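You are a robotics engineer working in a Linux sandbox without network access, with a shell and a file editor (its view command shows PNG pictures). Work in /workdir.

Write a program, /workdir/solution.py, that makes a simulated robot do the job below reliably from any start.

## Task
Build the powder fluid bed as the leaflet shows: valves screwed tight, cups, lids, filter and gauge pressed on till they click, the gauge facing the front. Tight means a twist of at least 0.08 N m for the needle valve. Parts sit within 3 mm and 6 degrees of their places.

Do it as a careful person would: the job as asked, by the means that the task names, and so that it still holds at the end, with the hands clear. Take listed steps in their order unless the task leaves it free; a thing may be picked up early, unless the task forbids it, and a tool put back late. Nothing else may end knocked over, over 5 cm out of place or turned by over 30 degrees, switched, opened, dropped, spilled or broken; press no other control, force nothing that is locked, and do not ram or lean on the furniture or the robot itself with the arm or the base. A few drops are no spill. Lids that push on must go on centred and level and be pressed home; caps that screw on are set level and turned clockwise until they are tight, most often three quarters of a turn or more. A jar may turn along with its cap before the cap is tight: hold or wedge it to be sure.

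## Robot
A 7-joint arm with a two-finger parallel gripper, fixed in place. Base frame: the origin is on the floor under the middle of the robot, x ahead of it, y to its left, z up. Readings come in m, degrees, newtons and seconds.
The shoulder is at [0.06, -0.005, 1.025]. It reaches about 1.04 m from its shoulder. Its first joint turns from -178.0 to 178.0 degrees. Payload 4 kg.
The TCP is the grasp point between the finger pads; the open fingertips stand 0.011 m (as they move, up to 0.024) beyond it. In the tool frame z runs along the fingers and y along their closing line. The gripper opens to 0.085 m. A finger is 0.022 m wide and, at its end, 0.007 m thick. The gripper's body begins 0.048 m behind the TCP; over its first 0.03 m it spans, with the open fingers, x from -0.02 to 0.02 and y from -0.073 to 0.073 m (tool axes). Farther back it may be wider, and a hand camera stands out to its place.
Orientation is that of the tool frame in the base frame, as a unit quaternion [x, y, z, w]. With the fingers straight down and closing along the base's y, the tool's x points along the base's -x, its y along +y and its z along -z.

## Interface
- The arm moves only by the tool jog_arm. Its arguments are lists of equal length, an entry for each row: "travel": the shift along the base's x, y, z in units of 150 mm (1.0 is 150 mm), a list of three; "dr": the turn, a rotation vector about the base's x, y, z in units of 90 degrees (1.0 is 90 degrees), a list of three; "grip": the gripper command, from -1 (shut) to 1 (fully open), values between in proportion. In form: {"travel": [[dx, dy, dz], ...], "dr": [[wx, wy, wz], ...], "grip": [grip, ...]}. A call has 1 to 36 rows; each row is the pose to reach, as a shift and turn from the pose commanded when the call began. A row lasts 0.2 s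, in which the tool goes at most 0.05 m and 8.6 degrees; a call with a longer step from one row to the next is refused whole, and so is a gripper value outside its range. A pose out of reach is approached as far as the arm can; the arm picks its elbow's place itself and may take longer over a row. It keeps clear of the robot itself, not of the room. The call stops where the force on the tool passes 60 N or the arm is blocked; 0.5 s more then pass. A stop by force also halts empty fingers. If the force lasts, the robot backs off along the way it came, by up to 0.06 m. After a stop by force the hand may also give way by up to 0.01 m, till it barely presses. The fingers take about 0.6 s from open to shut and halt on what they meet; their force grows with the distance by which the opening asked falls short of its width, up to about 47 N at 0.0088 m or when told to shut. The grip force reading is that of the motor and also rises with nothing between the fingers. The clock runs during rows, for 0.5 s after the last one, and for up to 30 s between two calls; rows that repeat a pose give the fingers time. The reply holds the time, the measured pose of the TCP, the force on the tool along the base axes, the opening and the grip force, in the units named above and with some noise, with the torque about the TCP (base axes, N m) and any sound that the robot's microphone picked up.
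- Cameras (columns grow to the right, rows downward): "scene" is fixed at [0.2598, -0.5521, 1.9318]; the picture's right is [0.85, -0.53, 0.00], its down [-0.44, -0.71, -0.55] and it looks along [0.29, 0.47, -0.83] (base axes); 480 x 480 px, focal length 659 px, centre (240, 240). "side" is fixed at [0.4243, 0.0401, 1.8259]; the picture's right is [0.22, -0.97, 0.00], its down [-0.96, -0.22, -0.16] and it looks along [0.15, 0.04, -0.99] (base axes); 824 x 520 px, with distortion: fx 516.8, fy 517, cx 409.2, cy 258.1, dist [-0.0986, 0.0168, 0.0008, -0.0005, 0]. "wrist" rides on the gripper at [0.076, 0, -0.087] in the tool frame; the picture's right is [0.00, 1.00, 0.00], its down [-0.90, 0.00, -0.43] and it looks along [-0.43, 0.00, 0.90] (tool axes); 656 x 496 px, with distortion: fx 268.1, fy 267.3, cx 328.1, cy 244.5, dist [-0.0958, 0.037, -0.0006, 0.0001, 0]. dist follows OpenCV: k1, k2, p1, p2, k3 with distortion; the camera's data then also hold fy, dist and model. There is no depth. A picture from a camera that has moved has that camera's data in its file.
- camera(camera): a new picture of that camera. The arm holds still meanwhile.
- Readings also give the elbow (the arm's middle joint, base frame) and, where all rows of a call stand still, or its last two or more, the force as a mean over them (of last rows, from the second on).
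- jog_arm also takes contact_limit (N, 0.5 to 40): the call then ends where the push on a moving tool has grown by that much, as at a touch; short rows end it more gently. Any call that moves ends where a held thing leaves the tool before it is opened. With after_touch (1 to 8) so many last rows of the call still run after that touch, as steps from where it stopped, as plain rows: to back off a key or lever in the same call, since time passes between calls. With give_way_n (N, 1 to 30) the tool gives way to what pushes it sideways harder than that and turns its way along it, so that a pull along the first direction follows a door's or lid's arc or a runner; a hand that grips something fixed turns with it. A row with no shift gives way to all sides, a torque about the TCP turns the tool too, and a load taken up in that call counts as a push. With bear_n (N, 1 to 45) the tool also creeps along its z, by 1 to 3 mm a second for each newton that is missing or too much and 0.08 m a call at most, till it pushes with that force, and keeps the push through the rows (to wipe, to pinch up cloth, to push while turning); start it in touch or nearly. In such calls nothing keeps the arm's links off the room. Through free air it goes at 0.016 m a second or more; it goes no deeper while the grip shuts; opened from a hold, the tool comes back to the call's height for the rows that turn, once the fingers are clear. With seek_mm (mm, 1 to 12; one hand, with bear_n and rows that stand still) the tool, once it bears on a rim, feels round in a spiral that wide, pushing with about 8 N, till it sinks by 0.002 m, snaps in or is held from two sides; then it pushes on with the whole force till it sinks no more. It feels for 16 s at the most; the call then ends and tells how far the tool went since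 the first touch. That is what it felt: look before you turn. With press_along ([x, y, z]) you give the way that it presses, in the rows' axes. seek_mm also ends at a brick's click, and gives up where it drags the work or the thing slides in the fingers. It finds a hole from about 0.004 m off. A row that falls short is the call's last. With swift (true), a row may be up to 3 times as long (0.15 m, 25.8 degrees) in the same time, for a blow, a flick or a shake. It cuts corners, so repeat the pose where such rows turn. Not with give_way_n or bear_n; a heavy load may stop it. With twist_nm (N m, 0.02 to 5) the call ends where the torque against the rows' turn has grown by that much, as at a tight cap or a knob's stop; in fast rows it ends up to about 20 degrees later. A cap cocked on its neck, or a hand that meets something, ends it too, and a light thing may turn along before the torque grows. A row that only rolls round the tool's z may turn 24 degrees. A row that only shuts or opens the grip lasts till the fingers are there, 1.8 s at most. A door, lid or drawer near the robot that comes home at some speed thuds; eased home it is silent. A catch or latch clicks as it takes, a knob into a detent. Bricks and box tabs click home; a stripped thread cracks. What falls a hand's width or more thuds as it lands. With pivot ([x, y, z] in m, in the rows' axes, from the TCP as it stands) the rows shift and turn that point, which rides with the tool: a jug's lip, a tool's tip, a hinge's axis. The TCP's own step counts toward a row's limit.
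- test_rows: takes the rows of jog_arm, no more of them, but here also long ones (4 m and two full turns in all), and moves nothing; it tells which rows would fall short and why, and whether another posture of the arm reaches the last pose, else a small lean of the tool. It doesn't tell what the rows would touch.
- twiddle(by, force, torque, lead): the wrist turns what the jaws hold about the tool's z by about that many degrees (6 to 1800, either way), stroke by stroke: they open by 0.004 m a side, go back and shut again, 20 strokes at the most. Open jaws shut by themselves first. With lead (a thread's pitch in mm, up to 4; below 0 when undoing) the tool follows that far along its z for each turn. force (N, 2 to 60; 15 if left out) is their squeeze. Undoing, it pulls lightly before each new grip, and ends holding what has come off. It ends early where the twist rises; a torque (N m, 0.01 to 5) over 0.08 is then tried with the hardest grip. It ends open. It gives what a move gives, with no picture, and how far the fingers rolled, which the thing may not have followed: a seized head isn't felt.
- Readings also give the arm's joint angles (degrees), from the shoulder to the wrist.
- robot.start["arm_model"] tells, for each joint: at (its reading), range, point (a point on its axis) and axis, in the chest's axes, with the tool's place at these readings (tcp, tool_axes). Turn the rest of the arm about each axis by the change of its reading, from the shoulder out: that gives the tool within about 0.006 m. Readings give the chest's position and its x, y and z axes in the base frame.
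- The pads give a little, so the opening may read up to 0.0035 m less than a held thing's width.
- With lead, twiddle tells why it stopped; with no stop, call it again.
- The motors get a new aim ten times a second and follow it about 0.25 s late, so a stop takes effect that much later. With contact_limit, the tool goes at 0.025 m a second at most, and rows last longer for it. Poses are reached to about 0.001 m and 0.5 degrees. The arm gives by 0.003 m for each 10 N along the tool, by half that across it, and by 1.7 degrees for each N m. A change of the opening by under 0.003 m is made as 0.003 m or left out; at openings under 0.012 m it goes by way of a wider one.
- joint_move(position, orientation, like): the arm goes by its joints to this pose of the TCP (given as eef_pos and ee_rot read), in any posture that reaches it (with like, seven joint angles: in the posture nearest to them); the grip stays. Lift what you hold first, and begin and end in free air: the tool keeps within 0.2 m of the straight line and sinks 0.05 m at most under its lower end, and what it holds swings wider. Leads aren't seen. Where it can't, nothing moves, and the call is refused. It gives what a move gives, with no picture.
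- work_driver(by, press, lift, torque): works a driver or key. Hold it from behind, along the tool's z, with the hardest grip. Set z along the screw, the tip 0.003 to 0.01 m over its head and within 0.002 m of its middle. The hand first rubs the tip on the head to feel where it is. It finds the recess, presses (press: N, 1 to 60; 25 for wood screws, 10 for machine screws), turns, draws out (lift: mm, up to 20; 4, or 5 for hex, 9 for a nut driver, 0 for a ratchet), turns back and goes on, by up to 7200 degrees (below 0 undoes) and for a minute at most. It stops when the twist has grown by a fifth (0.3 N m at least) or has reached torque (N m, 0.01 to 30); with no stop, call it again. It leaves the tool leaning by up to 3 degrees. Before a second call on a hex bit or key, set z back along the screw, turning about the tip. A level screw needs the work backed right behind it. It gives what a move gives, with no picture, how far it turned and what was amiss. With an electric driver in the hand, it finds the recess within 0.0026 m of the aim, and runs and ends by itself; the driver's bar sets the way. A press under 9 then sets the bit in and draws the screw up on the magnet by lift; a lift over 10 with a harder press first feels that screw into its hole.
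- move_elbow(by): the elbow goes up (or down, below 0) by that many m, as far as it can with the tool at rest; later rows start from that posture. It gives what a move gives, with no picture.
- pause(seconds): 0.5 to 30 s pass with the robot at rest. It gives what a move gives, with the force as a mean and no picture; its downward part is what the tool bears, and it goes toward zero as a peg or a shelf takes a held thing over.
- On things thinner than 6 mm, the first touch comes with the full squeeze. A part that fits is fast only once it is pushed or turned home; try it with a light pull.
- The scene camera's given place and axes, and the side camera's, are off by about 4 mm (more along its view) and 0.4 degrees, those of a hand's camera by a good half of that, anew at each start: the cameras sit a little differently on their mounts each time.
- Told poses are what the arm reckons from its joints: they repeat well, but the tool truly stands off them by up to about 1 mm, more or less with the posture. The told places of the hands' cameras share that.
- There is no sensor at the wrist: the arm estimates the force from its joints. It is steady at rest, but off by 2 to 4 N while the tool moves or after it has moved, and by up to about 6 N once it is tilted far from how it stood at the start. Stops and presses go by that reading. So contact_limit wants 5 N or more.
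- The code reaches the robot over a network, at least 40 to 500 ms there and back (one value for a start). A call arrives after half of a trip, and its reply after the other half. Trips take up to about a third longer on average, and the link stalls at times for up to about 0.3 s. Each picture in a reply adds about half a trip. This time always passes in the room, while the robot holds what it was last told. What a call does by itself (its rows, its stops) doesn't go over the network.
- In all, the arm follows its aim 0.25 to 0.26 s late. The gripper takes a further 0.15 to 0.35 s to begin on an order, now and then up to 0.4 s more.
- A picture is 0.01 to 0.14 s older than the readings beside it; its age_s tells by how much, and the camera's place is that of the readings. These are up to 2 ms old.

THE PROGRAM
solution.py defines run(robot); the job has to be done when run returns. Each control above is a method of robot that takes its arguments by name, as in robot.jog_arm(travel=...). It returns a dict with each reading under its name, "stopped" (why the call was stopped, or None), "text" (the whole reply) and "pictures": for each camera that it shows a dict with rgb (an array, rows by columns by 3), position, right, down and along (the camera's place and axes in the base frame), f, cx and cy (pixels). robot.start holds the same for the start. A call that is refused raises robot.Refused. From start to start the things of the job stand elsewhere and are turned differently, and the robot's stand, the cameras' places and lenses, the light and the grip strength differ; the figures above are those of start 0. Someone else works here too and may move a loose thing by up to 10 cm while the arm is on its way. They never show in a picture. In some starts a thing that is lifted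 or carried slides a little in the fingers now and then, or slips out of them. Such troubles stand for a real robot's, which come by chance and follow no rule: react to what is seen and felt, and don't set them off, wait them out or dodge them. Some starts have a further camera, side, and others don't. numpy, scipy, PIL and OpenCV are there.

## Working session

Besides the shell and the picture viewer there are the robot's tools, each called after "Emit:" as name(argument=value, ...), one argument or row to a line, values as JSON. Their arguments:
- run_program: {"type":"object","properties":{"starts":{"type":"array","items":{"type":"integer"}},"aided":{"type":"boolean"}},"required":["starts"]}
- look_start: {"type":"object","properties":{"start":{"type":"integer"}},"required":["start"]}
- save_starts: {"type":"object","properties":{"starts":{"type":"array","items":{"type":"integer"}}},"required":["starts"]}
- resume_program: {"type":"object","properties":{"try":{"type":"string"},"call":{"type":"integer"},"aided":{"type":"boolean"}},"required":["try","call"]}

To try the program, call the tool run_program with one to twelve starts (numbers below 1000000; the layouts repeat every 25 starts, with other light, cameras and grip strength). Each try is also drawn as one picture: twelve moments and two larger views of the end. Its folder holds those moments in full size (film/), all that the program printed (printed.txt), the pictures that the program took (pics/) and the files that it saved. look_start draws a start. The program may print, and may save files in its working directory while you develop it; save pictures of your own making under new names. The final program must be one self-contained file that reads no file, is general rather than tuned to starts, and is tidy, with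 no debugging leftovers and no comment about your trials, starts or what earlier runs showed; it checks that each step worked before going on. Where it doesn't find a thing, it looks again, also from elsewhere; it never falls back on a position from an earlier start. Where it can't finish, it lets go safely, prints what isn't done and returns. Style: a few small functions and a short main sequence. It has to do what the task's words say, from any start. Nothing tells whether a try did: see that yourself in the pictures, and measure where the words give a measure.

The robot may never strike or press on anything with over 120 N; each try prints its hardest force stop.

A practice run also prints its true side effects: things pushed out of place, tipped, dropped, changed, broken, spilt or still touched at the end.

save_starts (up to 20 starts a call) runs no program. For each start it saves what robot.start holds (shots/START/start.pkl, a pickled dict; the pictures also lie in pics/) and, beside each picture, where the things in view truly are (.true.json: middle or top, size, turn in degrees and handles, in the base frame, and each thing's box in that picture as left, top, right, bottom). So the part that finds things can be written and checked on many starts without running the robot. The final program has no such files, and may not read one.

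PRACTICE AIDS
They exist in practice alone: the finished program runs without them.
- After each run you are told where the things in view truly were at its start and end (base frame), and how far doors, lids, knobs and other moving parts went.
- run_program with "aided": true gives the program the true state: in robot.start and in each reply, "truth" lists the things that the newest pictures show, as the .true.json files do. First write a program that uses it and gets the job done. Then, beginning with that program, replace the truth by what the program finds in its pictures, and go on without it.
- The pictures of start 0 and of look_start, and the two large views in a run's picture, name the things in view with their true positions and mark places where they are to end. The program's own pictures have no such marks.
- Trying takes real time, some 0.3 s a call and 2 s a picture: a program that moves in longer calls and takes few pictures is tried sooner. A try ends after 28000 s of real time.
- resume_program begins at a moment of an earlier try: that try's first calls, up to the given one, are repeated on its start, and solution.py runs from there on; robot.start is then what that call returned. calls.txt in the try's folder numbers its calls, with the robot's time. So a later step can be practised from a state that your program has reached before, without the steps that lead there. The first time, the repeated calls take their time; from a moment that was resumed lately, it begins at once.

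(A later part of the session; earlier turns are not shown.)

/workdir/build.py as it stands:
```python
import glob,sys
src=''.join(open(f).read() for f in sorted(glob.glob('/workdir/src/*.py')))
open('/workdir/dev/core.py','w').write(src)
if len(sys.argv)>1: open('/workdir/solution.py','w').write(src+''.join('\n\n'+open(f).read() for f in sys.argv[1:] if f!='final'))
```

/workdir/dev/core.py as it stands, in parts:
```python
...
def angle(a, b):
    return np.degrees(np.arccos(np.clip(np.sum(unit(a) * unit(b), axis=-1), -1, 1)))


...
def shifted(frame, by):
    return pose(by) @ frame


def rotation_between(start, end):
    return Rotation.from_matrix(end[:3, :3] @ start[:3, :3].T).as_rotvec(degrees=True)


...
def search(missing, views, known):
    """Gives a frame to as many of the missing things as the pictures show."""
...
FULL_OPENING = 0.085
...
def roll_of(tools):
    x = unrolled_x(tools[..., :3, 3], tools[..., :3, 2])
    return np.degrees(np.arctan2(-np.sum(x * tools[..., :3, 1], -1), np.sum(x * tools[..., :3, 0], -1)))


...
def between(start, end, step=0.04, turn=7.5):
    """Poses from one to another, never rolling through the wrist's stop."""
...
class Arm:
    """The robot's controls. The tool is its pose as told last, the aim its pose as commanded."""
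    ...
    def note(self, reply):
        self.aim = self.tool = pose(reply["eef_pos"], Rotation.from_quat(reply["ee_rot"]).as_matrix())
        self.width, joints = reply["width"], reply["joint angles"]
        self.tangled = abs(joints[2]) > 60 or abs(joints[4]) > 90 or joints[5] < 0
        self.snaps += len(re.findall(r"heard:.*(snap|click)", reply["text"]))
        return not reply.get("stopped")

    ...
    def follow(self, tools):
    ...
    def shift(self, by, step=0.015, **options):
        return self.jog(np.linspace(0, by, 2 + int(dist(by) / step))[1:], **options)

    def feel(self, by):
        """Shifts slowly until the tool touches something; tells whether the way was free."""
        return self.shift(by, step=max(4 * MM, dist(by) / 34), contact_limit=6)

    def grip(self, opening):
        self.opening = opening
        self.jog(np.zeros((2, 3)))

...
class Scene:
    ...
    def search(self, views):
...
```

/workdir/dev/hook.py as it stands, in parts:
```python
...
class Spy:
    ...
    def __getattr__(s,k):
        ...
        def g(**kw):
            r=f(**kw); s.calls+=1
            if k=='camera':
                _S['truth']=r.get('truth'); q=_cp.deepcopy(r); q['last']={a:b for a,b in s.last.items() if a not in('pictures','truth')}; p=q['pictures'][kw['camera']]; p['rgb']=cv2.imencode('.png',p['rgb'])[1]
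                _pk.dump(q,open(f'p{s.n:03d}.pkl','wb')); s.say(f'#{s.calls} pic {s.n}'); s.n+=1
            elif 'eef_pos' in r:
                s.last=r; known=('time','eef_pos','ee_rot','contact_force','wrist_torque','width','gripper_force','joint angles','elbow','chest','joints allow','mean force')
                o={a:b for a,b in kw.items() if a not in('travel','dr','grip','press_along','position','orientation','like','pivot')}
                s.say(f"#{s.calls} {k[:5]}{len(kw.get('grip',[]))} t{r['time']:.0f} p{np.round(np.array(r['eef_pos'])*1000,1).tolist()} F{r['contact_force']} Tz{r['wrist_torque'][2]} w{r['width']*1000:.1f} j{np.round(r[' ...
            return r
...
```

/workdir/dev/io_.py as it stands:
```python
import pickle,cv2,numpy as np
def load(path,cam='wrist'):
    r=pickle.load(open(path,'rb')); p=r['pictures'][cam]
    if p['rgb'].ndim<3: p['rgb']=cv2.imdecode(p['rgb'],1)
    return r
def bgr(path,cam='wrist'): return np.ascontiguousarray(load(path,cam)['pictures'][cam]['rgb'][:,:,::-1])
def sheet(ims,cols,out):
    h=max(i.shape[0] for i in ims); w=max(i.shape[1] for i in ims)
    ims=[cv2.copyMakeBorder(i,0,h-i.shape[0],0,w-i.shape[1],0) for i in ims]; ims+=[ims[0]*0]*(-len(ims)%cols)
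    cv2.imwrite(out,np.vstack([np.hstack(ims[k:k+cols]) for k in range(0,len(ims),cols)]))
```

```bash
cd /workdir; python3 dev/dig.py 016 | cut -c1-220 | head -120; cat dev/at.sh dev/lg.sh; cat dev/dv.py
```

```text
== 016_start62
404 PLAN 0.7s cost 11.6 orange cup [750.2,357.5,778.7] pitch 105 w49 open 65 holdcost 3.8 -> None [710.0,255.0,777.0] tilt 90
424 track orange cup [685.5,280.0,777.5] moved inf agr [0.34,0.74,1.0]
424 look False 0.3s orange cup NONE
430 SEARCH 1s mount [-2.4  0.7  4. ]
437 track leaflet [943.3,49.2,873.0] moved 11.0 agr [0.81,0.77,0.45]
441 track leaflet [949.2,46.3,873.0] moved 9.4 agr [0.49,0.75,0.73]
447 track leaflet [943.0,48.6,873.0] moved 12.1 agr [0.71,0.82,0.42]
451 track leaflet [949.4,46.5,873.0] moved 8.0 agr [0.54,0.75,0.72]
 #463 j24 p[665.9,249.2,899.3] F[1.4,-2.2,-0.2]  w0.0   ['heard: thud','stopped in row 6: the held thing left the tool
463 RECOVER Mishap('the arm was stopped on its way')
474 SEARCH 1s mount [-2.4  0.7  4. ]
481 track leaflet [943.2,48.4,873.0] moved 9.0 agr [0.56,0.79,0.41]
485 track leaflet [950.0,44.1,873.0] moved 9.8 agr [0.49,0.77,0.68]
591 hold gauge shift(tool) [-1.6,0.1,2.3] rot [0.1,2.4,0.3] [0.87,1.0,0.96] err[-1.2,-1.8,-4.0] tilt 2/0
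607 PLAN 3.0s cost 15.9 filter [712.1,-266.6,765.7] pitch 90 w67 open 83 holdcost 5.3 -> None [629.0,-200.0,754.0] tilt 90
642 track leaflet [941.8,50.6,873.0] moved 8.0 agr [0.79,0.79,0.42]
644 track leaflet [948.3,52.7,873.0] moved 7.6 agr [0.44,0.75,0.58]
648 track leaflet [942.1,54.9,873.0] moved 6.9 agr [0.69,0.78,0.43]
650 track leaflet [948.8,55.1,873.0] moved 8.7 agr [0.46,0.77,0.59]
650 RECOVER Mishap('there is no way to set the filter down there')
656 track cup board [669.7,325.0,749.0] moved 6.7 agr [0.68,0.97,0.61] err[-3.0,5.8,-0.0] tilt 0/0
671 track cup board [665.8,331.2,749.0] moved 8.1 agr [0.9,0.92,0.82] err[-0.6,1.3,-0.0] tilt 0/0
685 hold filter shift(tool) [-3.0,0.9,2.7] rot [-0.1,-2.2,-0.0] [0.68,0.82,0.95] err[-0.9,0.4,-3.1] tilt 2/1
 #689 j10 p[638.7,131.5,826.5] F[2.1,-1.7,1.7]  w28.1  {'bear_n': 12,'seek_mm': 4} ['the tool went since the first touch: [-0.0033,-0.0014,-0.0104]','stopped in row 10: it sank and bears agai
 #702 j10 p[644.7,131.4,845.9] F[-2.4,-1.8,45.5]  w10.3  {'bear_n': 45,'give_way_n': 3} ['heard: snap']
== 016_start63
202 PLAN 0.0s cost 7.1 valve [628.4,-509.5,752.6] pitch 38 w25 open 41 holdcost 1.0 -> base [797.0,-15.0,766.0] tilt 0
222 SITS False valve [2.9,2.6,2.9] 0
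565 hold gauge shift(tool) [-0.9,0.4,1.9] rot [0.2,2.0,0.1] [0.77,0.99,0.94] err[2.7,-1.6,-3.6] tilt 1/1
 #569 j10 p[536.7,11.8,826.6] F[-0.7,-0.2,2.5]  w39.2  {'bear_n': 12,'seek_mm': 4} ['the tool went since the first touch: [0.0015,-0.0004,-0.0105]','stopped in row 10: it sank and bears again
== 016_start64
348 SITS False disc [-2.2,0.3,1.5] 0
367 look True 0.4s disc [510.2,-153.2,793.0] err[3.2,-1.2,2.0] tilt 0/0
416 PLAN 0.6s cost 9.9 purple cup [702.4,141.9,777.9] pitch 90 w49 open 65 holdcost 2.2 -> None [550.0,19.0,765.0] tilt 90
435 track purple cup [550.4,54.7,764.5] moved inf agr [0.35,0.78,1.0]
435 look False 0.2s purple cup NONE
441 SEARCH 1s mount [-2.9 -3.8  3.6]
560 PLAN 1.4s cost 15.9 gauge [655.2,-435.5,762.6] pitch 60 w39 open 55 holdcost 4.4 -> rack board [560.0,-410.0,755.0] tilt 0
== 016_start65
315 look True 0.7s disc [791.2,30.5,794.1] err[1.2,-0.5,3.1] tilt 0/0
334 look True 0.7s disc [780.2,-54.2,794.3] err[1.2,-1.2,3.3] tilt 0/0
 #347 j1 p[763.8,-136.7,828.0] F[0.2,-0.3,-1.9]  w0.0   ['stopped in row 1: the held thing left the tool
347 RECOVER Mishap('the arm was stopped on its way')
358 SEARCH 1s mount [-1.1  0.1  0. ]
377 PLAN 0.3s cost inf
385 DRAG None
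391 SEARCH 1s mount [-1.1  0.1  0. ]
410 look True 0.8s disc [769.5,-138.5,794.1] err[0.5,-1.5,3.1] tilt 0/180
 #479 j21 p[762.8,194.0,896.1] F[0.5,0.6,0.0]  w0.0   ['stopped in row 4: the held thing left the tool
479 RECOVER Mishap('the arm was stopped on its way')
490 SEARCH 1s mount [-1.1  0.1  0. ]
490 PLAN 1.0s cost 12.1 purple cup [756.1,179.7,766.4] pitch 105 w49 open 59 holdcost 3.7 -> None [610.0,-101.0,765.0] tilt 90
509 track purple cup [610.7,-64.9,765.3] moved inf agr [0.28,0.72,1.0]
509 look False 0.3s purple cup NONE
515 SEARCH 1s mount [-1.1  0.1  0. ]
 #547 j10 p[804.4,16.7,865.4] F[0.1,-0.2,4.8]  w38.8  {'bear_n': 45,'give_way_n': 3} ['stops so far: 1','stopped in row 10: the arm was blocked
 #548 j7 p[804.7,16.5,864.9] F[-0.2,-0.1,1.4]  w38.8   ['stops so far: 1','stopped in row 1: the held thing left the tool
549 PRESS_HOME False
 #647 j6 p[736.2,111.5,847.6] F[1.5,0.0,-2.5]  w15.6   ['stops so far: 1','stopped in row 6: the held thing left the tool
== 016_start66
240 PLAN 1.1s cost inf
248 DRAG None
254 SEARCH 3s mount [ 1.9 -0.3  2.3]
527 PLAN 1.4s cost inf
535 DRAG None
541 SEARCH 1s mount [ 1.9 -0.3  2.3]
541 PLAN 1.2s cost inf
549 DRAG None
555 SEARCH 1s mount [ 1.9 -0.3  2.3]
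== 016_start67
221 look True 0.3s valve [637.4,-62.8,787.2] err[1.4,-3.8,0.2] tilt 0/0
223 SITS False valve [3.2,1.5,3.9] 0
#!/bin/bash
# at.sh run pattern nth before after
f=/workdir/runs/$1/log.txt; n=$(grep -n -E "$2" $f | sed -n $3p | cut -d: -f1); sed -n $((n-$4)),$((n+$5))p $f | grep -v '^#[0-9]* pic' | sed "s/ j\[[^]]*\]//; s/jog_a/j/; s/'contact_limit'/cl/; s/the force on the tool changed.*/touch/; s/; the commanded pose.*//" | cut -c1-${W:-170}; echo
#!/bin/bash
# lg.sh run from to : compact log
cut -c1-${W:-200} /workdir/runs/$1/log.txt | sed 's/ j\[[^]]*\]//; s/jog_a/j/; s/contact_limit/cl/; s/the force on the tool changed.*/touch/' | awk -v a=$2 -v b=$3 '/^#/{n=substr($1,2)+0} n>=a&&n<=b'
import os; os.environ['OMP_NUM_THREADS']=os.environ['OPENBLAS_NUM_THREADS']='1'
import sys,glob,time; sys.path[:0]=['/workdir/dev']
from core import *
from io_ import *
Q,B=pickle.load(open('/workdir/dev/ba.pkl','rb'))
def toolof(last): return pose(last['eef_pos'],Rotation.from_quat(last['ee_rot']).as_matrix())
def getview(f,mount=True,cast=None):
    r=load('/workdir/runs/'+f+'.pkl'); s=int(f.split('start')[1].split('/')[0])
    M=pose(Q[s][3:6],Rotation.from_rotvec(Q[s][6:]).as_matrix()) if mount is True and s in Q else np.eye(4) if isinstance(mount,bool) else mount
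    v=View(r['pictures']['wrist'],toolof(r['last']),r['last']['width'],M,cast); v.truth=r.get('truth'); return v
def img(v): return np.ascontiguousarray(v.rgb[:,:,::-1].astype(np.uint8))
STARTS=[28,30,33,34,35,36,38,39,40,42,44,49]
def views(run,ks,mount=np.eye(4),cast=None):
    if cast is None: cast=np.median([getview(f'{run}/p{k:03d}',mount).cast for k in range(5)],0)
    return [getview(f'{run}/p{k:03d}',mount,cast) for k in ks]
def truths(V):
    T={}
    for v in V:
        for t in v.truth or []: T.setdefault((t['name'],tuple(t['centre'][:2])),t)
    return list(T.values())
def overlay(v,things,z=1):
    im=cv2.resize(img(v),None,fx=z,fy=z,interpolation=cv2.INTER_CUBIC)
    for t in things:
        o=visible_outline(v,t,[u for u in things if u is not t])
        for q in v.project(apply(t.frame,o[0])): cv2.circle(im,tuple(((q+.5)*z-.5).round().astype(int)),0 if z<2 else 1,(0,0,255),-1)
    return im
def desc(t):
    a=t.frame[:3,2]; return f"{t.name:11s} {np.round(t.middle*1000,1)} tilt {angle(a,Z):.0f} yaw {np.degrees(np.arctan2(t.frame[1,0],t.frame[0,0])):.0f}"
def state(run,k):
    "view k of a run with the scene state saved with it"
    import os
    j=max(j for j in range(k+1) if os.path.exists(f'/workdir/runs/{run}/s{j:03d}.pkl')) if k>12 else 12
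    S=pickle.load(open(f'/workdir/runs/{run}/s{j:03d}.pkl','rb')); v=getview(f'{run}/p{k:03d}',S['mount'],S['cast'])
    sc=Scene(None); sc.things=[Thing(n,f) for n,f in S['things']]; sc.base,sc.leaflet,sc.rack=sc.things[:3]; sc.mount,sc.cast=S['mount'],S['cast']
    if S['seats']: sc.base.shape=Shape(*sc.base.shape.solids,*(so.moved(seat) for n,seat in S['seats'] for so in SHAPES[n].solids),spacing=3*MM)
    if S['held']:
        sc.hold=Hold(*S['hold']); f=v.tool@inverse(sc.hold.grasp); sc.held=min((t for t in sc.things if t.name==S['held'] and t.frame is not None),key=lambda t:dist(t.frame[:3,3],f[:3,3]))
    return v,sc
def crop(v,things,c,half=60,z=4,cols=((0,0,255),(0,255,0),(255,255,0)),occl=()):
    q=v.project(c).round().astype(int); im=cv2.resize(cv2.copyMakeBorder(img(v),*[half+400]*4,0)[q[1]+400:q[1]+400+2*half,q[0]+400:q[0]+400+2*half],None,fx=z,fy=z,interpolation=cv2.INTER_CUBIC)
    im=(255*(im/255.)**.7).astype(np.uint8)
    for i,t in enumerate(things):
        for a in v.project(apply(t.frame,visible_outline(v,t,[u for u in occl if u is not t])[0])): cv2.circle(im,tuple(((a-q+half+.5)*z-.5).round().astype(int)),1,cols[i%len(cols)],-1)
    return im
def laststate(run):
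    return max(int(f[-7:-4]) for f in glob.glob(f'/workdir/runs/{run}/s[0-9][0-9][0-9].pkl'))
def bestviews(run,c,n=3,upto=999,frm=0):
    "numbers of the pictures that show the point c from nearest"
    out=[]
    for f in sorted(glob.glob(f'/workdir/runs/{run}/p[0-9][0-9][0-9].pkl')):
        k=int(f[-7:-4]); p=pickle.load(open(f,'rb'))['pictures']['wrist']; d=np.array(c)-p['position']; z=d@p['along']
        if frm<=k<=upto and z>0 and abs(d@p['right']/z)<.9 and -.75<d@p['down']/z<.15: out.append((dist(d),k,np.array(p['position'])))
    ch=[]
    for d,k,e in sorted(out,key=lambda o:o[0]):
        if all(dist(e,o[1])>.06 for o in ch): ch.append((k,e))
    return [k for k,_ in ch[:n]]
def show(ims,cols=3):
    ims=list(ims)
    while len(ims)%cols: ims.append(ims[0]*0)
    cv2.imwrite('/workdir/v/a.png',np.vstack([np.hstack(ims[i:i+cols]) for i in range(0,len(ims),cols)]))
def mv(m): return f'cost {m.cost:.1f} '+(f'{m.part.name} pitch {angle(m.hold.grasp[:3,2],-Z):.0f} w{m.hold.width*1000:.0f} open {m.opening*1000:.0f} holdcost {m.hold.cost:.1f} lean {angle((m.part.frame@m.turn@m.hold.grasp)[:3,2],-Z):.0f} -> {m.goal.host and m.goal.host.name} {(m.goal.frame[:3,3]*1000).round().tolist()} tilt {angle(m.goal.frame[:3,2],Z):.0f}' if m.part else '')
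def plan(sc,name,near=None,k=0):
    ps=[t for t in sc.things if t.name==name and t.frame is not None]
    if near is not None: ps=[min(ps,key=lambda t:dist(t.middle,near))]
    seat=[s for st in STEPS for n,s in st if n==name][k]; t=time.time(); m=next_move(sc,[(p,Goal(sc.base,seat)) for p in ps]); print(f'{time.time()-t:.1f}s',mv(m)); return m
def pic(run,call):
    import re
    return [int(m[2]) for m in re.finditer(r'#(\d+) pic (\d+)',open(f'/workdir/runs/{run}/log.txt').read()) if int(m[1])<=call][-1]
```

```bash
cd /workdir; dev/lg.sh 016_start63 214 232; echo; dev/lg.sh 016_start65 335 360; echo; dev/lg.sh 016_start65 534 562
```

```text
#214 j22 t498 p[790.8,-25.7,883.9] F[1.3,0.9,-0.8] Tz0.17 w25.6  
#215 pic 27
  hold valve shift(tool) [0.5, 0.6, -0.1] rot [-0.2, 0.9, 0.1] [0.89, 0.92, 0.95] err[0.0, 0.2, 0.0] tilt 1/1
  look True 0.5s base [677.1, 4.2, 769.9] err[-0.9, 0.2, -0.1] tilt 0/0
#216 j2 t500 p[790.2,-25.3,828.1] F[0.3,1.8,-0.9] Tz-0.14 w25.6  
#217 pic 28
  hold valve shift(tool) [-0.3, -1.0, -0.9] rot [0.1, 0.1, -0.1] [0.94, 0.92, 0.92] err[-0.7, 0.0, 0.3] tilt 0/2
  look True 0.5s base [677.0, 4.2, 770.0] err[-1.0, 0.2, -0.0] tilt 0/0
#218 j1 t502 p[790.1,-24.3,825.0] F[0.6,0.9,-0.6] Tz0.18 w25.6  
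#219 j5 t504 p[791.0,-25.0,812.6] F[0.1,1.5,-0.1] Tz-0.03 w25.6 {'cl': 6} ['stopped in row 5: touch
LOWER valve True gap [1.0, -0.3, 4.7] lean 38 roll 109
#220 j2 t506 p[791.0,-25.0,812.7] F[-0.5,1.7,-0.1] Tz-0.01 w41.2  
#221 j5 t508 p[777.9,-43.1,840.0] F[0.1,1.2,-0.5] Tz-0.09 w41.2  
#222 pic 29
   track valve [797.1, -15.3, 787.1] moved 3.4 agr [0.9, 0.96, 0.96] err[1.2, 2.3, -0.7] tilt 0/0
  look True 0.5s valve [799.5, -12.2, 786.0] err[1.5, 2.8, -1.0] tilt 0/0
SITS False valve [2.9, 2.6, 2.9] 0
PLAN 0.0s cost 0.4 valve [799.5, -12.2, 786.0] pitch 15 w25 open 41 holdcost 0.1 -> base [797.0, -15.0, 766.0] tilt 0
#223 j1 t510 p[777.0,-42.7,865.1] F[-0.1,0.7,-0.7] Tz-0.16 w41.2  
#224 j2 t511 p[777.2,-42.8,865.2] F[-0.4,0.9,-0.2] Tz-0.23 w41.2  
#225 j21 t516 p[786.3,-10.8,865.4] F[-0.3,-0.4,-0.7] Tz0.15 w41.2  
#226 pic 30
   track valve [799.5, -12.2, 786.0] moved 4.0 agr [1.0, 0.99, 1.0] err[-0.9, -0.3, -0.5] tilt 0/0
  look True 0.4s valve [797.5, -15.3, 788.1] err[-0.5, -0.3, 1.1] tilt 0/0
#227 j1 t518 p[783.8,-13.4,848.8] F[0.2,0.7,0.1] Tz0.09 w41.2  
#228 pic 31
  look True 0.4s valve [797.4, -15.4, 787.6] err[-0.6, -0.4, 0.6] tilt 0/0
#229 j1 t520 p[784.1,-13.1,847.9] F[-0.8,0.5,0.0] Tz0.06 w41.2  
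#230 j9 t522 p[793.2,-14.9,813.3] F[0.5,1.5,-0.3] Tz0.23 w41.2 {'cl': 6} 
#231 j2 t524 p[793.1,-14.5,814.1] F[-0.2,2.7,-0.2] Tz0.13 w25.6  
#232 j5 t526 p[792.9,-14.9,833.5] F[-0.1,1.1,-1.2] Tz0.02 w25.6  
TAKE True

#335 j1 t729 p[768.0,-51.5,863.1] F[0.5,0.3,-1.7] Tz0.07 w50.3  
#336 j2 t730 p[768.2,-51.3,863.6] F[0.4,0.3,-1.2] Tz0.08 w50.3  
#337 j15 t734 p[614.6,287.1,864.0] F[1.1,-0.3,-0.2] Tz0.01 w50.3  
#338 pic 41
  look True 0.6s disc [622.2, 288.5, 762.8] err[-0.8, -1.5, -0.2] tilt 0/0
#339 j2 t736 p[615.4,285.8,818.9] F[0.3,0.0,-1.5] Tz-0.04 w50.3  
#340 pic 42
  look True 0.6s disc [622.2, 288.5, 762.7] err[-0.8, -1.5, -0.3] tilt 0/0
#341 j1 t738 p[615.6,285.6,818.4] F[0.9,-0.9,-1.3] Tz0.11 w50.3  
#342 j9 t740 p[619.8,287.0,783.3] F[-0.4,0.6,-1.6] Tz0.03 w50.3 {'cl': 6} 
#343 j2 t742 p[619.7,287.1,783.7] F[-0.4,0.5,-1.5] Tz0.01 w33.3  
#344 j5 t743 p[619.2,287.4,804.1] F[2.7,-0.3,-2.5] Tz-0.02 w33.3  
TAKE True
#345 j18 t748 p[766.4,-138.0,866.8] F[-0.9,-0.2,-1.4] Tz0.08 w32.6  
#346 pic 43
  hold disc shift(tool) [0.7, 0.8, 4.3] rot [0.0, -1.5, 0.0] [0.9, 0.81, 0.93] err[0.3, -0.3, 1.7] tilt 1/0
  look True 0.8s base [753.2, -20.3, 770.6] err[-0.8, -0.3, 0.6] tilt 0/0
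#347 j1 t750 p[763.8,-136.7,828.0] F[0.2,-0.3,-1.9] Tz0.06 w0.0  ['stopped in row 1: the held thing left the tool; the commanded pose is ']
RECOVER Mishap('the arm was stopped on its way')
#348 j5 t752 p[763.4,-136.4,848.4] F[1.3,-0.3,-1.1] Tz-0.25 w0.0  
#349 j2 t754 p[763.5,-136.4,848.3] F[1.3,-0.3,-1.2] Tz-0.24 w45.6  
#350 j5 t755 p[758.2,-136.2,882.8] F[1.8,0.7,-2.2] Tz-0.14 w45.6  
#351 j13 t759 p[520.1,0.6,1049.9] F[0.7,0.8,-0.7] Tz-0.04 w45.6  
#352 joint0 t760 p[520.4,0.2,1049.6] F[0.7,0.9,-0.7] Tz-0.04 w45.6  
#353 j13 t763 p[726.3,-130.0,976.6] F[0.3,1.5,-0.1] Tz0.0 w45.6  
#354 pic 44
#355 j12 t766 p[726.7,-129.6,976.3] F[0.4,1.5,0.0] Tz-0.01 w45.6  
#356 pic 45
#357 j12 t770 p[727.2,-129.9,976.5] F[0.4,0.7,-1.5] Tz0.0 w45.6  
#358 pic 46
SEARCH 1s mount [-1.1  0.1  0. ]
    disc [744.5, -199.7, 758.0] [0.79, 0.68, 1.0] err[-0.5, -0.7, 1.0] tilt 92/90
PLAN 1.1s cost 0.1 green lid [694.8, -251.2, 764.4] pitch 7 w17 open 33 holdcost 0.0 -> None [610.0, 25.0, 740.0] tilt 0
#359 j1 t773 p[727.2,-129.9,976.6] F[0.5,0.8,-1.5] Tz0.01 w45.6  
#360 j2 t775 p[727.2,-129.9,976.6] F[0.4,0.7,-1.6] Tz0.01 w33.7  

#534 j2 t1093 p[781.8,33.4,835.4] F[-2.3,0.2,-0.4] Tz-0.09 w64.3  
#535 j6 t1095 p[754.4,36.3,849.3] F[-1.3,-0.5,-0.4] Tz-0.03 w64.3  
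#536 pic 90
  look True 0.9s purple cup [789.0, 30.9, 811.9] err[-0.0, -1.1, -0.1] tilt 0/0
#537 j12 t1100 p[520.5,0.0,1049.2] F[0.8,0.6,-0.3] Tz-0.06 w64.3  
#538 joint0 t1103 p[520.0,-0.1,1049.5] F[-0.3,0.9,0.2] Tz-0.08 w64.3  
SITS True purple cup [0.1, 0.2, 0.9] 0
#539 j1 t1104 p[520.0,-0.1,1049.4] F[-0.4,0.9,0.3] Tz-0.08 w64.3  
#540 j2 t1106 p[520.4,0.1,1049.9] F[-0.4,0.9,-0.4] Tz-0.13 w39.4  
#541 j13 t1109 p[793.5,31.4,896.5] F[0.3,0.2,-0.9] Tz0.07 w39.4  
#542 pic 91
  look True 1.0s base [751.6, -19.0, 794.3] err[-0.4, -1.1, 1.3] tilt 0/0
#543 j1 t1111 p[793.3,32.0,881.5] F[0.8,0.5,0.1] Tz-0.11 w39.4  
#544 j4 t1113 p[794.0,32.4,872.6] F[1.6,0.0,3.9] Tz0.11 w39.4 {'cl': 6} 
#545 j10 t1116 p[796.7,23.0,868.1] F[0.6,-7.4,19.4] Tz0.03 w39.4 {'bear_n': 20, 'give_way_n': 3} 
#546 j10 t1119 p[800.8,19.5,865.2] F[-1.6,-5.2,33.1] Tz0.07 w41.1 {'bear_n': 32, 'give_way_n': 3} 
#547 j10 t1122 p[804.4,16.7,865.4] F[0.1,-0.2,4.8] Tz-0.02 w38.8 {'bear_n': 45, 'give_way_n': 3} ['stops so far: 1', 'stopped in row 10: the arm was blocked; the commanded 
#548 j7 t1123 p[804.7,16.5,864.9] F[-0.2,-0.1,1.4] Tz0.02 w38.8  ['stops so far: 1', 'stopped in row 1: the held thing left the tool; the commanded pose is ']
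#549 j6 t1125 p[804.8,16.6,900.4] F[0.0,1.3,-1.0] Tz-0.31 w41.5  ['stops so far: 1']
PRESS_HOME False
SITS True purple cup [0.6, 0.4, 0.7] 0
#550 j1 t1126 p[804.9,16.6,899.6] F[0.1,1.4,-1.0] Tz-0.32 w41.5  ['stops so far: 1']
#551 j2 t1127 p[804.9,16.6,899.7] F[0.0,1.4,-1.1] Tz-0.31 w38.8  ['stops so far: 1']
#552 j3 t1129 p[793.5,32.3,897.8] F[0.2,0.5,-1.6] Tz-0.02 w38.8  ['stops so far: 1']
#553 pic 92
  look True 1.0s base [751.7, -19.1, 794.2] err[-0.2, -1.2, 1.2] tilt 0/0
#554 j1 t1131 p[794.1,31.9,881.1] F[1.0,-1.3,-1.2] Tz0.12 w38.8  ['stops so far: 1']
#555 j4 t1133 p[794.2,32.2,872.8] F[0.5,-0.5,1.1] Tz0.05 w38.8 {'cl': 6} ['stops so far: 1', 'stopped in row 4: touch
#556 j10 t1135 p[795.8,32.0,871.9] F[-2.8,-0.6,20.4] Tz0.08 w40.1 {'bear_n': 20, 'give_way_n': 3} ['stops so far: 1']
#557 j10 t1138 p[797.5,22.5,866.9] F[-2.7,-3.2,31.4] Tz0.12 w39.1 {'bear_n': 32, 'give_way_n': 3} ['heard: snap', 'stops so far: 1']
#558 j6 t1141 p[789.6,27.1,868.2] F[2.0,-1.7,0.0] Tz0.05 w42.5  ['stops so far: 1']
PRESS_HOME True
ATTACH purple cup
PLAN 0.6s cost 0.7 green lid [609.9, 25.1, 753.5] pitch 7 w17 open 33 holdcost 0.0 -> base [766.0, -137.0, 841.0] tilt 0
#559 j1 t1142 p[790.1,28.8,888.7] F[-1.3,0.8,-0.3] Tz-0.09 w42.5  ['stops so far: 1']
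#560 j2 t1144 p[789.4,27.7,889.1] F[-0.8,0.8,-0.5] Tz-0.05 w33.7  ['stops so far: 1']
#561 j9 t1146 p[602.6,25.3,888.4] F[1.6,0.4,-0.8] Tz0.0 w33.3  ['stops so far: 1']
#562 pic 93
  look True 0.6s green lid [609.5, 24.9, 753.2] err[-0.5, -1.1, 0.2] tilt 0/0
```

```bash
cd /workdir; cat > dev/t_press.py <<'E'
import re,glob,sys
import numpy as np
for d in sorted(sum([glob.glob(f'/workdir/runs/{r}*') for r in sys.argv[1:]],[])):
    L=open(d+'/log.txt').read().splitlines(); i=0; prev=None; seq=[]
    for l in L:
        m=re.match(r'#(\d+) jog\S+ t\d+ p\[(.*?)\] F\[(.*?)\].* w(\S+) j\[(.*?)\]',l)
        if m:
            p=np.array(m[2].split(','),float); F=np.array(m[3].split(','),float); b=re.search(r"bear_n': (\d+)",l)
            if b and 'seek' not in l:
                if not seq: p0=prev; j=m[5]
                seq.append(f"{b[1]}:{(p-p0).round().astype(int).tolist()}F{F.round().astype(int).tolist()}{'*' if 'snap' in l else ''}".replace(' ',''))
            prev=p
        if l.startswith('PRESS_HOME') and seq: print(d[-7:],p0.round().astype(int).tolist(),*seq,l[11:],j)
        if l.startswith(('PRESS_HOME','LOWER','DRAG')): seq=[]
E
python3 dev/t_press.py 014 015 016
```

```text
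start25 [593, 20, 839] 22:[0,0,0]F[-1,1,21] 20:[5,0,30]F[-2,1,19]* True -2,33,-4,111,3,13,2
start25 [730, 120, 838] 10:[0,0,0]F[-2,-2,10] 20:[17,0,32]F[0,0,21] 32:[15,0,31]F[-2,-1,30]* True 13,45,2,88,5,17,-10
start25 [661, 70, 839] 10:[0,0,0]F[-1,-1,11] 20:[6,-1,31]F[-2,0,20]* True 8,38,2,104,2,8,-4
start25 [785, 173, 823] 10:[0,0,0]F[1,0,9] 20:[17,-15,34]F[-1,-2,20]* True 33,78,-4,39,-112,-78,67
start26 [729, 2, 839] 22:[1,0,-1]F[-2,2,20] 20:[1,1,30]F[0,0,18]* True 1,55,3,58,-2,60,-4
start26 [722, -82, 840] 22:[0,0,0]F[-1,0,21] 20:[1,1,31]F[-3,1,20] 32:[1,1,30]F[-3,0,32]* True -6,54,3,60,-3,58,4
start26 [711, -175, 838] 10:[0,0,0]F[-2,0,10] 20:[4,9,31]F[-2,1,20]* True -49,67,-43,60,-1,56,-94
start26 [712, -166, 880] 22:[0,0,0]F[0,-1,21] 20:[11,-3,-3]F[-3,1,19]* True -29,57,-40,58,38,67,-26
start27 [576, 3, 839] 22:[0,0,0]F[-4,0,21] 20:[3,-1,31]F[-3,0,20] 32:[2,0,30]F[-5,0,33]* True -10,38,-15,97,15,39,-14
start27 [747, 0, 839] 22:[0,0,0]F[-4,0,21] 20:[11,-4,30]F[-2,-2,19] 32:[11,-5,29]F[-4,-1,32]* True -4,57,-10,54,10,62,-6
start27 [497, 3, 826] 10:[0,0,0]F[-2,2,10] 20:[10,4,29]F[-1,-2,18]* True -55,45,-47,131,12,-4,106
start29 [728, -8, 839] 22:[0,0,0]F[-1,0,21] 20:[2,2,30]F[-3,2,20]* True -2,54,-1,60,0,58,7
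start29 [660, 45, 838] 22:[0,0,0]F[-3,0,22] 20:[2,8,28]F[-2,6,15] 32:[1,23,-15]F[-7,8,24]* True 3,39,-2,97,0,21,2
start29 [496, 94, 825] 22:[0,0,0]F[-2,-2,21] 20:[3,0,22]F[-2,-1,20] 32:[3,0,21]F[-2,-1,31]* True 12,29,-1,121,10,14,-17
start29 [544, 147, 830] 22:[0,0,0]F[1,-1,20] 20:[0,3,26]F[-2,-4,21] 32:[1,3,25]F[-1,-2,30]* True 18,40,3,91,-3,49,-53
start53 [564, 108, 870] 20:[0,1,-2]F[-8,0,20]* True 10,38,-3,86,2,56,0
start53 [709, 18, 870] 20:[0,-8,-4]F[-2,-4,13]* True 1,55,0,51,0,73,-3
start53 [636, 62, 870] 20:[0,-2,-1]F[-2,2,17] 32:[1,-4,-3]F[-2,0,32]* True 7,44,2,73,-2,61,10
start53 [777, -24, 858] 20:[2,0,-1]F[-2,3,20] 32:[3,0,-1]F[-1,2,-1]* True -2,60,1,43,-1,68,1
start55 [611, -72, 870] 20:[2,0,0]F[-2,1,20] 32:[1,0,-1]F[-3,0,32]* True -6,43,3,76,-2,62,3
start55 [680, -122, 870] 20:[3,0,0]F[-2,0,19] 32:[2,0,-1]F[-3,2,31]* True -17,56,-15,52,13,76,-1
start55 [444, -35, 846] 20:[2,0,0]F[-4,-1,19] 32:[2,1,-1]F[-4,0,33]* True -17,29,-16,112,12,43,-13
start58 [705, 135, 870] 20:[-1,0,-1]F[-1,0,20]* True 14,56,6,49,-5,74,3
start58 [643, 211, 847] 20:[0,0,0]F[-4,-1,20] 32:[0,0,-1]F[-4,-1,31]* True 21,52,3,62,-2,65,-6
start58 [720, 210, 857] 20:[2,0,-1]F[-1,2,20]* True 17,58,0,48,0,68,-5
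start59 [834, 73, 872] 20:[4,-6,-2]F[-3,-6,18] 32:[7,-14,-9]F[-2,-6,29]* True 3,58,-4,49,3,49,3
start59 [663, 92, 870] 20:[0,0,0]F[-3,-2,20] 32:[0,1,-1]F[-4,-1,30]* True 8,49,-2,64,2,67,-1
start59 [755, 83, 871] 20:[0,0,-2]F[-4,-2,19]* True 6,58,-2,46,2,70,1
start59 [591, 103, 856] 20:[2,0,-1]F[-4,-2,19] 32:[2,1,-2]F[-6,-2,31]* True 8,42,-6,83,5,55,-6
start59 [583, 34, 847] 20:[0,0,0]F[-4,-1,19] 32:[0,0,-1]F[-4,-2,32]* True -13,44,-29,86,24,56,-13
start60 [569, -14, 870] 20:[0,-1,0]F[-3,-1,21] 32:[1,-1,-1]F[-2,0,31]* True -6,38,-6,88,4,56,-3
start60 [736, 24, 870] 20:[0,0,-1]F[-3,0,20]* True 1,60,-4,40,3,79,-5
start61 [798, 139, 872] 20:[1,0,-2]F[-3,1,20]* True 9,60,-1,43,-1,62,8
start61 [711, 156, 870] 20:[1,1,0]F[-2,0,21] 32:[0,1,-1]F[-4,0,32]* True 10,60,-13,41,11,80,0
start62 [716, -108, 871] 20:[1,0,0]F[-2,-2,21] 32:[1,0,-1]F[-3,-1,32]* True -8,59,4,42,-4,80,-3
start62 [712, 62, 871] 20:[1,0,-1]F[-3,-1,20]* True 7,57,4,48,-3,76,-2
start62 [714, -24, 871] 20:[0,0,-1]F[-2,-1,20] 32:[0,0,-2]F[-3,-2,32]* True -2,56,0,49,0,74,4
start62 [715, 136, 857] 20:[1,0,0]F[-2,-2,20] 32:[0,0,-1]F[-2,-3,32]* True 11,60,0,44,0,77,5
start62 [644, 132, 848] 20:[0,0,0]F[-2,-2,20] 32:[0,0,0]F[-2,-2,31] 45:[0,-1,-2]F[-2,-2,46]* True 11,49,-4,68,3,62,2
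start63 [618, 24, 870] 20:[1,-1,0]F[-2,1,20] 32:[1,-1,-1]F[-3,2,32]* True 0,43,-5,76,4,61,5
start63 [790, 53, 873] 20:[1,0,-2]F[-3,1,20]* True 2,57,-4,48,3,60,4
start63 [557, -52, 847] 20:[0,0,0]F[-3,2,21] 32:[-1,0,-1]F[-2,2,32]* True -6,38,1,92,0,50,1
start63 [545, 16, 856] 20:[1,0,-1]F[-4,2,21]* True 1,35,-1,95,1,49,-8
start64 [509, -153, 871] 20:[2,0,-1]F[0,1,20] 32:[0,1,-1]F[-2,1,31]* True -15,34,6,95,-4,52,1
start64 [678, -169, 871] 20:[2,0,0]F[-1,2,21] 32:[2,0,-1]F[0,2,32]* True -16,54,-2,53,2,73,-6
start64 [766, -112, 849] 20:[2,0,0]F[-2,2,19] 32:[2,0,-2]F[-3,3,32]* True -9,61,0,42,0,68,3
start64 [757, -184, 859] 20:[3,-1,-1]F[0,0,19] 32:[1,-1,-2]F[0,2,32]* True -12,63,11,36,-9,74,-3
start65 [774, -139, 873] 20:[2,-7,-4]F[0,-6,17] 32:[-5,-12,-35]F[4,-7,7]* True -10,57,2,50,-1,59,5
start65 [783, -53, 873] 20:[0,-10,-5]F[-1,-7,18] 32:[0,-15,-9]F[0,-5,31]* True -3,55,4,54,-1,56,-2
start65 [794, 32, 873] 20:[3,-9,-4]F[1,-7,19] 32:[7,-13,-7]F[-2,-5,33] 45:[10,-16,-7]F[0,0,5] False 2,56,0,50,0,57,5
start65 [794, 32, 873] 20:[2,0,-1]F[-3,-1,20] 32:[3,-10,-6]F[-3,-3,31]* True 1,56,-2,50,0,58,6
start65 [742, 114, 848] 20:[2,0,0]F[-2,0,19] 32:[1,-1,-2]F[-2,-1,29]* True 10,57,0,52,1,64,-3
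start65 [808, 104, 859] 20:[1,0,-2]F[-2,0,20]* True 9,61,3,42,-3,61,1
start66 [690, 36, 870] 20:[0,0,0]F[-2,2,20] 32:[0,0,-1]F[-3,2,31]* True 4,52,2,57,-2,70,-4
start66 [653, 202, 870] 20:[1,0,-1]F[-2,-2,20] 32:[0,-1,-2]F[-2,-3,36]* True 19,52,0,58,0,69,-6
start66 [671, 119, 870] 20:[1,0,0]F[-3,0,20] 32:[-1,1,-2]F[-5,1,34]* True 10,51,-1,59,1,69,1
start66 [641, 274, 856] 20:[0,1,0]F[-2,0,20] 32:[0,0,-1]F[0,0,32]* True 24,55,-2,54,2,71,2
start67 [705, -59, 870] 20:[0,-1,0]F[-1,2,20] 32:[-1,-1,-1]F[-1,2,32]* True -5,55,1,52,-1,73,7
start67 [704, 26, 870] 20:[0,0,-1]F[-3,2,19]* True 1,55,-2,51,2,74,-3
start67 [639, 183, 847] 20:[0,0,0]F[-1,2,19] 32:[0,0,-1]F[-1,1,32]* True 15,50,-4,66,4,64,-5
start67 [708, 183, 856] 20:[0,0,0]F[-2,0,20] 32:[0,0,-1]F[-1,0,31]* True 13,61,-8,42,7,78,-3
```

```bash
cd /workdir; grep -n -E "bear_n.: 20" runs/016_start65/log.txt | cut -c1-120; dev/at.sh 016_start65 "bear_n.: 20" 1 6 8; ls runs/016_start65 | grep -v -E '^[ps][0-9]{3}.pkl'; sed -n 425,440p runs/016_start65/calls.txt | cut -c1-150
```

```text
577:#437 jog_a10 t912 p[776.2,-146.2,869.0] F[0.3,-5.5,16.9] Tz-0.08 w38.8 j[-10,57,2,50,-1,59,5] {'bear_n': 20, 'give_w
622:#466 jog_a10 t966 p[782.4,-63.1,868.3] F[-0.7,-6.6,17.9] Tz0.11 w38.8 j[-3,55,4,54,-1,56,-2] {'bear_n': 20, 'give_wa
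736:#545 jog_a10 t1116 p[796.7,23.0,868.1] F[0.6,-7.4,19.4] Tz0.03 w39.4 j[2,56,0,50,0,57,5] {'bear_n': 20, 'give_way_n'
750:#556 jog_a10 t1135 p[795.8,32.0,871.9] F[-2.8,-0.6,20.4] Tz0.08 w40.1 j[1,56,-2,50,0,58,6] {'bear_n': 20, 'give_way_
892:#645 jog_a10 t1291 p[743.8,113.8,848.1] F[-2.3,0.3,19.2] Tz-0.12 w12.9 j[10,57,0,52,1,64,-3] {'bear_n': 20, 'give_wa
936:#674 jog_a10 t1346 p[808.6,103.7,857.4] F[-1.7,-0.1,19.6] Tz0.0 w0.0 j[9,61,3,42,-3,61,1] {'bear_n': 20, 'give_way_n
#433 j3 t906 p[773.8,-139.1,896.5] F[0.8,2.0,0.3] Tz-0.18 w39.4  
   track rack board [687.1, -314.3, 753.7] moved 0.3 agr [0.81, 0.38, 0.59] err[0.1, -0.3, 0.7] tilt 0/0
  look True 0.8s base [753.2, -20.7, 770.5] err[-0.8, -0.7, 0.5] tilt 0/0
#435 j1 t908 p[773.9,-139.0,879.3] F[-0.2,2.1,0.9] Tz-0.17 w39.4  
#436 j4 t909 p[773.7,-139.2,872.6] F[-1.4,2.0,5.4] Tz-0.08 w39.4 {cl: 6} 
#437 j10 t912 p[776.2,-146.2,869.0] F[0.3,-5.5,16.9] Tz-0.08 w38.8 {'bear_n': 20, 'give_way_n': 3} 
#438 j10 t916 p[769.1,-151.7,837.3] F[4.2,-7.3,6.9] Tz-0.11 w38.4 {'bear_n': 32, 'give_way_n': 3} ['heard: snap']
#439 j6 t918 p[764.8,-147.3,862.5] F[-1.1,-1.3,-2.0] Tz0.01 w42.5  
PRESS_HOME True
ATTACH green cup
PLAN 0.1s cost 0.7 orange cup [746.4, 369.8, 788.3] pitch 23 w49 open 65 holdcost 0.1 -> base [779.0, -54.0, 775.0] tilt 0
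#440 j1 t919 p[766.3,-145.5,890.0] F[-0.5,0.9,1.4] Tz-0.1 w42.5  
#441 j2 t920 p[766.4,-145.8,889.6] F[-1.0,1.3,2.2] Tz-0.09 w65.6  
#442 j19 t925 p[731.4,362.7,882.8] F[1.1,-0.5,0.4] Tz-0.06 w65.6  

calls.txt
film
film.png
log.txt
pics
printed.txt
solution.py
425 891.8 s jog_arm
426 893.7 s jog_arm
427 896.5 s jog_arm
428 898.5 s jog_arm
429 900.4 s jog_arm
430 900.6 s camera
431 902.5 s jog_arm
432 904.0 s jog_arm
433 905.5 s jog_arm
434 905.7 s camera
435 907.5 s jog_arm
436 909.0 s jog_arm
437 912.3 s jog_arm
438 915.6 s jog_arm
439 917.6 s jog_arm
440 918.7 s jog_arm
```

```bash
cd /workdir; cat > dev/x_press.py <<'E'
def run(robot):
    arm=Arm(robot); arm.opening=.039; t0=arm.tool.copy(); print('lean',angle(t0[:3,2],-Z),roll_of(t0))
    def rep(tag,r):
        arm.note(r); print(tag,((arm.tool-t0)[:3,3]*1000).round(1),rotation_between(t0,arm.tool).round(1),r['contact_force'],r['wrist_torque'],round(r['width']*1000,1),r['stopped'],'snap' if 'snap' in r['text'] else '')
    def bear(n,**o):
        g=2*arm.opening/FULL_OPENING-1
        rep(f'{n} {o}',robot.jog_arm(travel=[[0,0,0]]*10,dr=[[0,0,0]]*10,grip=[g]*10,bear_n=n,press_along=[0,0,-1],**o))
    for k,(op,o) in enumerate([(.039,{}),(.039,dict(give_way_n=10)),(.039,dict(give_way_n=6)),(.036,{}),(.042,{}),(.039,dict(give_way_n=3))]):
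        if k:
            arm.shift(.02*Z,step=.005); arm.grip(.05); arm.grip(op); arm.follow(between(arm.aim,shifted(t0,.008*Z))); arm.feel(-.012*Z); print('opening',op,((arm.tool-t0)[:3,3]*1000).round(1))
        for n in (20,32,45):
            bear(n,**o)
        robot.camera(camera='wrist')
    arm.shift(.04*Z,step=.005)
E
python3 build.py dev/x_press.py
```

```text
(no output)
```

Emit:
resume_program(
  try="016_start65",
  call=436,
)

```text
start 65: the program ran to its end; ended at 1006 s after 50 calls; force stops 0; side effects: none; picture: runs/017_start65/film.png
truly, at the start (base frame, m): fluid bed base middle [0.754, -0.02, 0.765], turned -97.0 degrees; porous disc middle [0.612, 0.355, 0.763], turned 9.0 degrees; porous disc middle [0.623, 0.29, 0.763], turned 9.0 degrees; porous disc middle [0.633, 0.224, 0.763], turned 9.0 degrees; powder cup middle [0.755, 0.223, 0.777], turned -75.0 degrees; cup lid middle [0.689, -0.314, 0.765], turned -96.0 degrees; needle valve middle [0.597, -0.264, 0.767], turned -151.0 degrees; powder cup middle [0.747, 0.371, 0.788], turned -81.0 degrees; cup lid middle [0.683, -0.379, 0.765], turned -96.0 degrees; needle valve middle [0.62, -0.306, 0.772], turned -96.0 degrees; powder cup middle [0.698, 0.302, 0.788], turned -81.0 degrees; cup lid middle [0.696, -0.248, 0.765], turned -96.0 degrees; needle valve middle [0.614, -0.366, 0.772], turned -96.0 degrees; air gauge middle [0.762, -0.366, 0.787], turned -96.0 degrees; air filter middle [0.772, -0.277, 0.788], turned -96.0 degrees; cup and disc board middle [0.69, 0.3, 0.749], turned -81.0 degrees
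truly, at the end (base frame, m): fluid bed base middle [0.754, -0.012, 0.765], turned -97.0 degrees; porous disc middle [0.78, -0.045, 0.791], turned -31.0 degrees; porous disc middle [0.771, -0.129, 0.791], turned 147.0 degrees; porous disc middle [0.79, 0.039, 0.791], turned -3.0 degrees; powder cup middle [0.758, 0.224, 0.777], turned 0.0 degrees; cup lid middle [0.689, -0.314, 0.765], turned -96.0 degrees; needle valve middle [0.701, -0.121, 0.783], turned 85.0 degrees; powder cup middle [0.747, 0.371, 0.788], turned -81.0 degrees; cup lid middle [0.683, -0.379, 0.765], turned -96.0 degrees; needle valve middle [0.711, -0.037, 0.783], turned -78.0 degrees; powder cup middle [0.77, -0.13, 0.81], turned -112.0 degrees; cup lid middle [0.61, 0.026, 0.753], turned -65.0 degrees; needle valve middle [0.721, 0.047, 0.783], turned -43.0 degrees; air gauge middle [0.762, -0.367, 0.787], turned -96.0 degrees; air filter middle [0.772, -0.277, 0.788], turned -96.0 degrees; valve and lid board middle [0.687, -0.314, 0.753], turned -96.0 degrees
lean 15.087208339254834 -4.110909083175528
20 {} [ 2.9 -9.8 -6.2] [-1.1 -0.7 -0.1] [-1.0, -8.4, 17.1] [-0.33, 0.25, 0.05] 42.2 None 
32 {} [  4.3 -12.   -7. ] [-0.8 -2.  -0.2] [-6.9, -9.9, 31.8] [0.22, 0.0, 0.21] 42.2 None 
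45 {} [  7.5 -13.4  -4.3] [-0.7 -3.   0.3] [-0.5, -1.4, 5.2] [0.07, 0.09, -0.11] 38.4 stopped in row 10: the arm was blocked; the commanded pose is now the measured one 
opening 0.039 [ 0.2 -0.6  0. ]
20 {'give_way_n': 10} [ 2.8 -6.8 -3.8] [-1.2 -1.1 -0.3] [-1.6, -4.7, 17.3] [-0.53, 0.16, 0.07] 41.1 None 
32 {'give_way_n': 10} [  2.6 -12.1  -6.5] [-0.8 -1.7 -0.1] [-5.6, -7.7, 31.3] [-0.12, 0.21, 0.13] 40.5 None snap
45 {'give_way_n': 10} [  1.7 -13.7  -5.2] [-1.  -3.1  0. ] [-2.9, -1.0, 4.2] [-0.12, 0.14, -0.01] 36.7 stopped in row 10: the arm was blocked; the commanded pose is now the measured one 
opening 0.039 [ 0.3 -0.3 -1.2]
20 {'give_way_n': 6} [ 0.6 -9.3 -4.6] [-2.1 -0.6 -0.5] [-4.4, -8.6, 18.9] [-0.08, 0.26, -0.02] 37.1 None 
32 {'give_way_n': 6} [  0.1 -11.7  -5.3] [-1.7 -1.9 -0.3] [-0.2, 1.9, 3.3] [0.09, 0.28, -0.05] 40.5 stopped in row 10: the held thing left the tool; the commanded pose is now the measured one 
45 {'give_way_n': 6} [  0.5 -11.  -38.3] [ 1.5 -4.5  1. ] [-9.9, 2.5, 32.7] [1.09, 0.33, 0.5] 45.2 None 
opening 0.036 [-2.4 -3.9 -4.5]
20 {} [ -1.6  -5.3 -12.2] [-0.9 -0.2  0.2] [-0.9, -3.3, 7.6] [-0.28, 0.09, 0.03] 36.0 None 
32 {} [ -1.6 -10.2 -39. ] [ 0.5 -0.4  0.1] [-11.4, -7.0, 31.2] [0.7, 0.71, 0.32] 36.0 None 
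45 {} [ -2.3 -11.4 -40.7] [ 1.9 -0.1  0.7] [-5.7, -2.6, 3.1] [0.09, 0.21, 0.05] 36.0 stopped in row 10: the arm was blocked (hand on something outside); the commanded pose is now the measured one 
opening 0.042 [ 2.   1.4 -1.5]
20 {} [ 2.2  1.1 -1.7] [-0.1 -0.6 -0.1] [-8.0, 2.1, 20.0] [0.07, 0.58, -0.04] 40.5 None 
32 {} [ 2.2  1.1 -1.8] [-0.1 -0.7 -0.1] [-13.4, 3.1, 31.2] [0.1, 0.76, -0.03] 40.5 None 
45 {} [  6.1 -11.5 -17.5] [-0.9 -2.1 -0.2] [-5.4, -9.2, 30.7] [-0.11, 0.2, 0.31] 63.2 None 
opening 0.039 [ 0.1  1.9 -0.8]
20 {'give_way_n': 3} [ 0.9  0.9 -1.5] [-0.7 -0.1 -0.1] [-1.6, 0.2, 19.2] [-0.24, 0.25, -0.03] 36.7 None 
32 {'give_way_n': 3} [ 0.8 -5.9 -3.3] [-2.1  0.  -0.5] [-3.0, 0.6, 2.9] [-0.17, 0.05, -0.04] 36.7 stopped in row 5: the held thing left the tool; the commanded pose is now the measured one 
45 {'give_way_n': 3} [ -2.8 -25.7 -44.2] [0.  0.8 1.2] [1.6, -15.6, 13.1] [0.84, 0.26, 0.3] 47.6 None
```

```bash
cd /workdir; ls runs/017_start65/pics | head -20; python3 - <<'E'
import cv2,glob,numpy as np
fs=sorted(glob.glob('/workdir/runs/017_start65/pics/*wrist.png'))[-6:]
ims=[cv2.resize(cv2.imread(f)[200:480,168:488],None,fx=1.6,fy=1.6,interpolation=cv2.INTER_CUBIC) for f in fs]
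cv2.imwrite('/workdir/v/a.png',np.vstack([np.hstack(ims[:3]),np.hstack(ims[3:6])]))
E
```

```text
488_wrist.json
488_wrist.png
497_wrist.json
497_wrist.png
507_wrist.json
507_wrist.png
516_wrist.json
516_wrist.png
525_wrist.json
525_wrist.png
535_wrist.json
535_wrist.png
```

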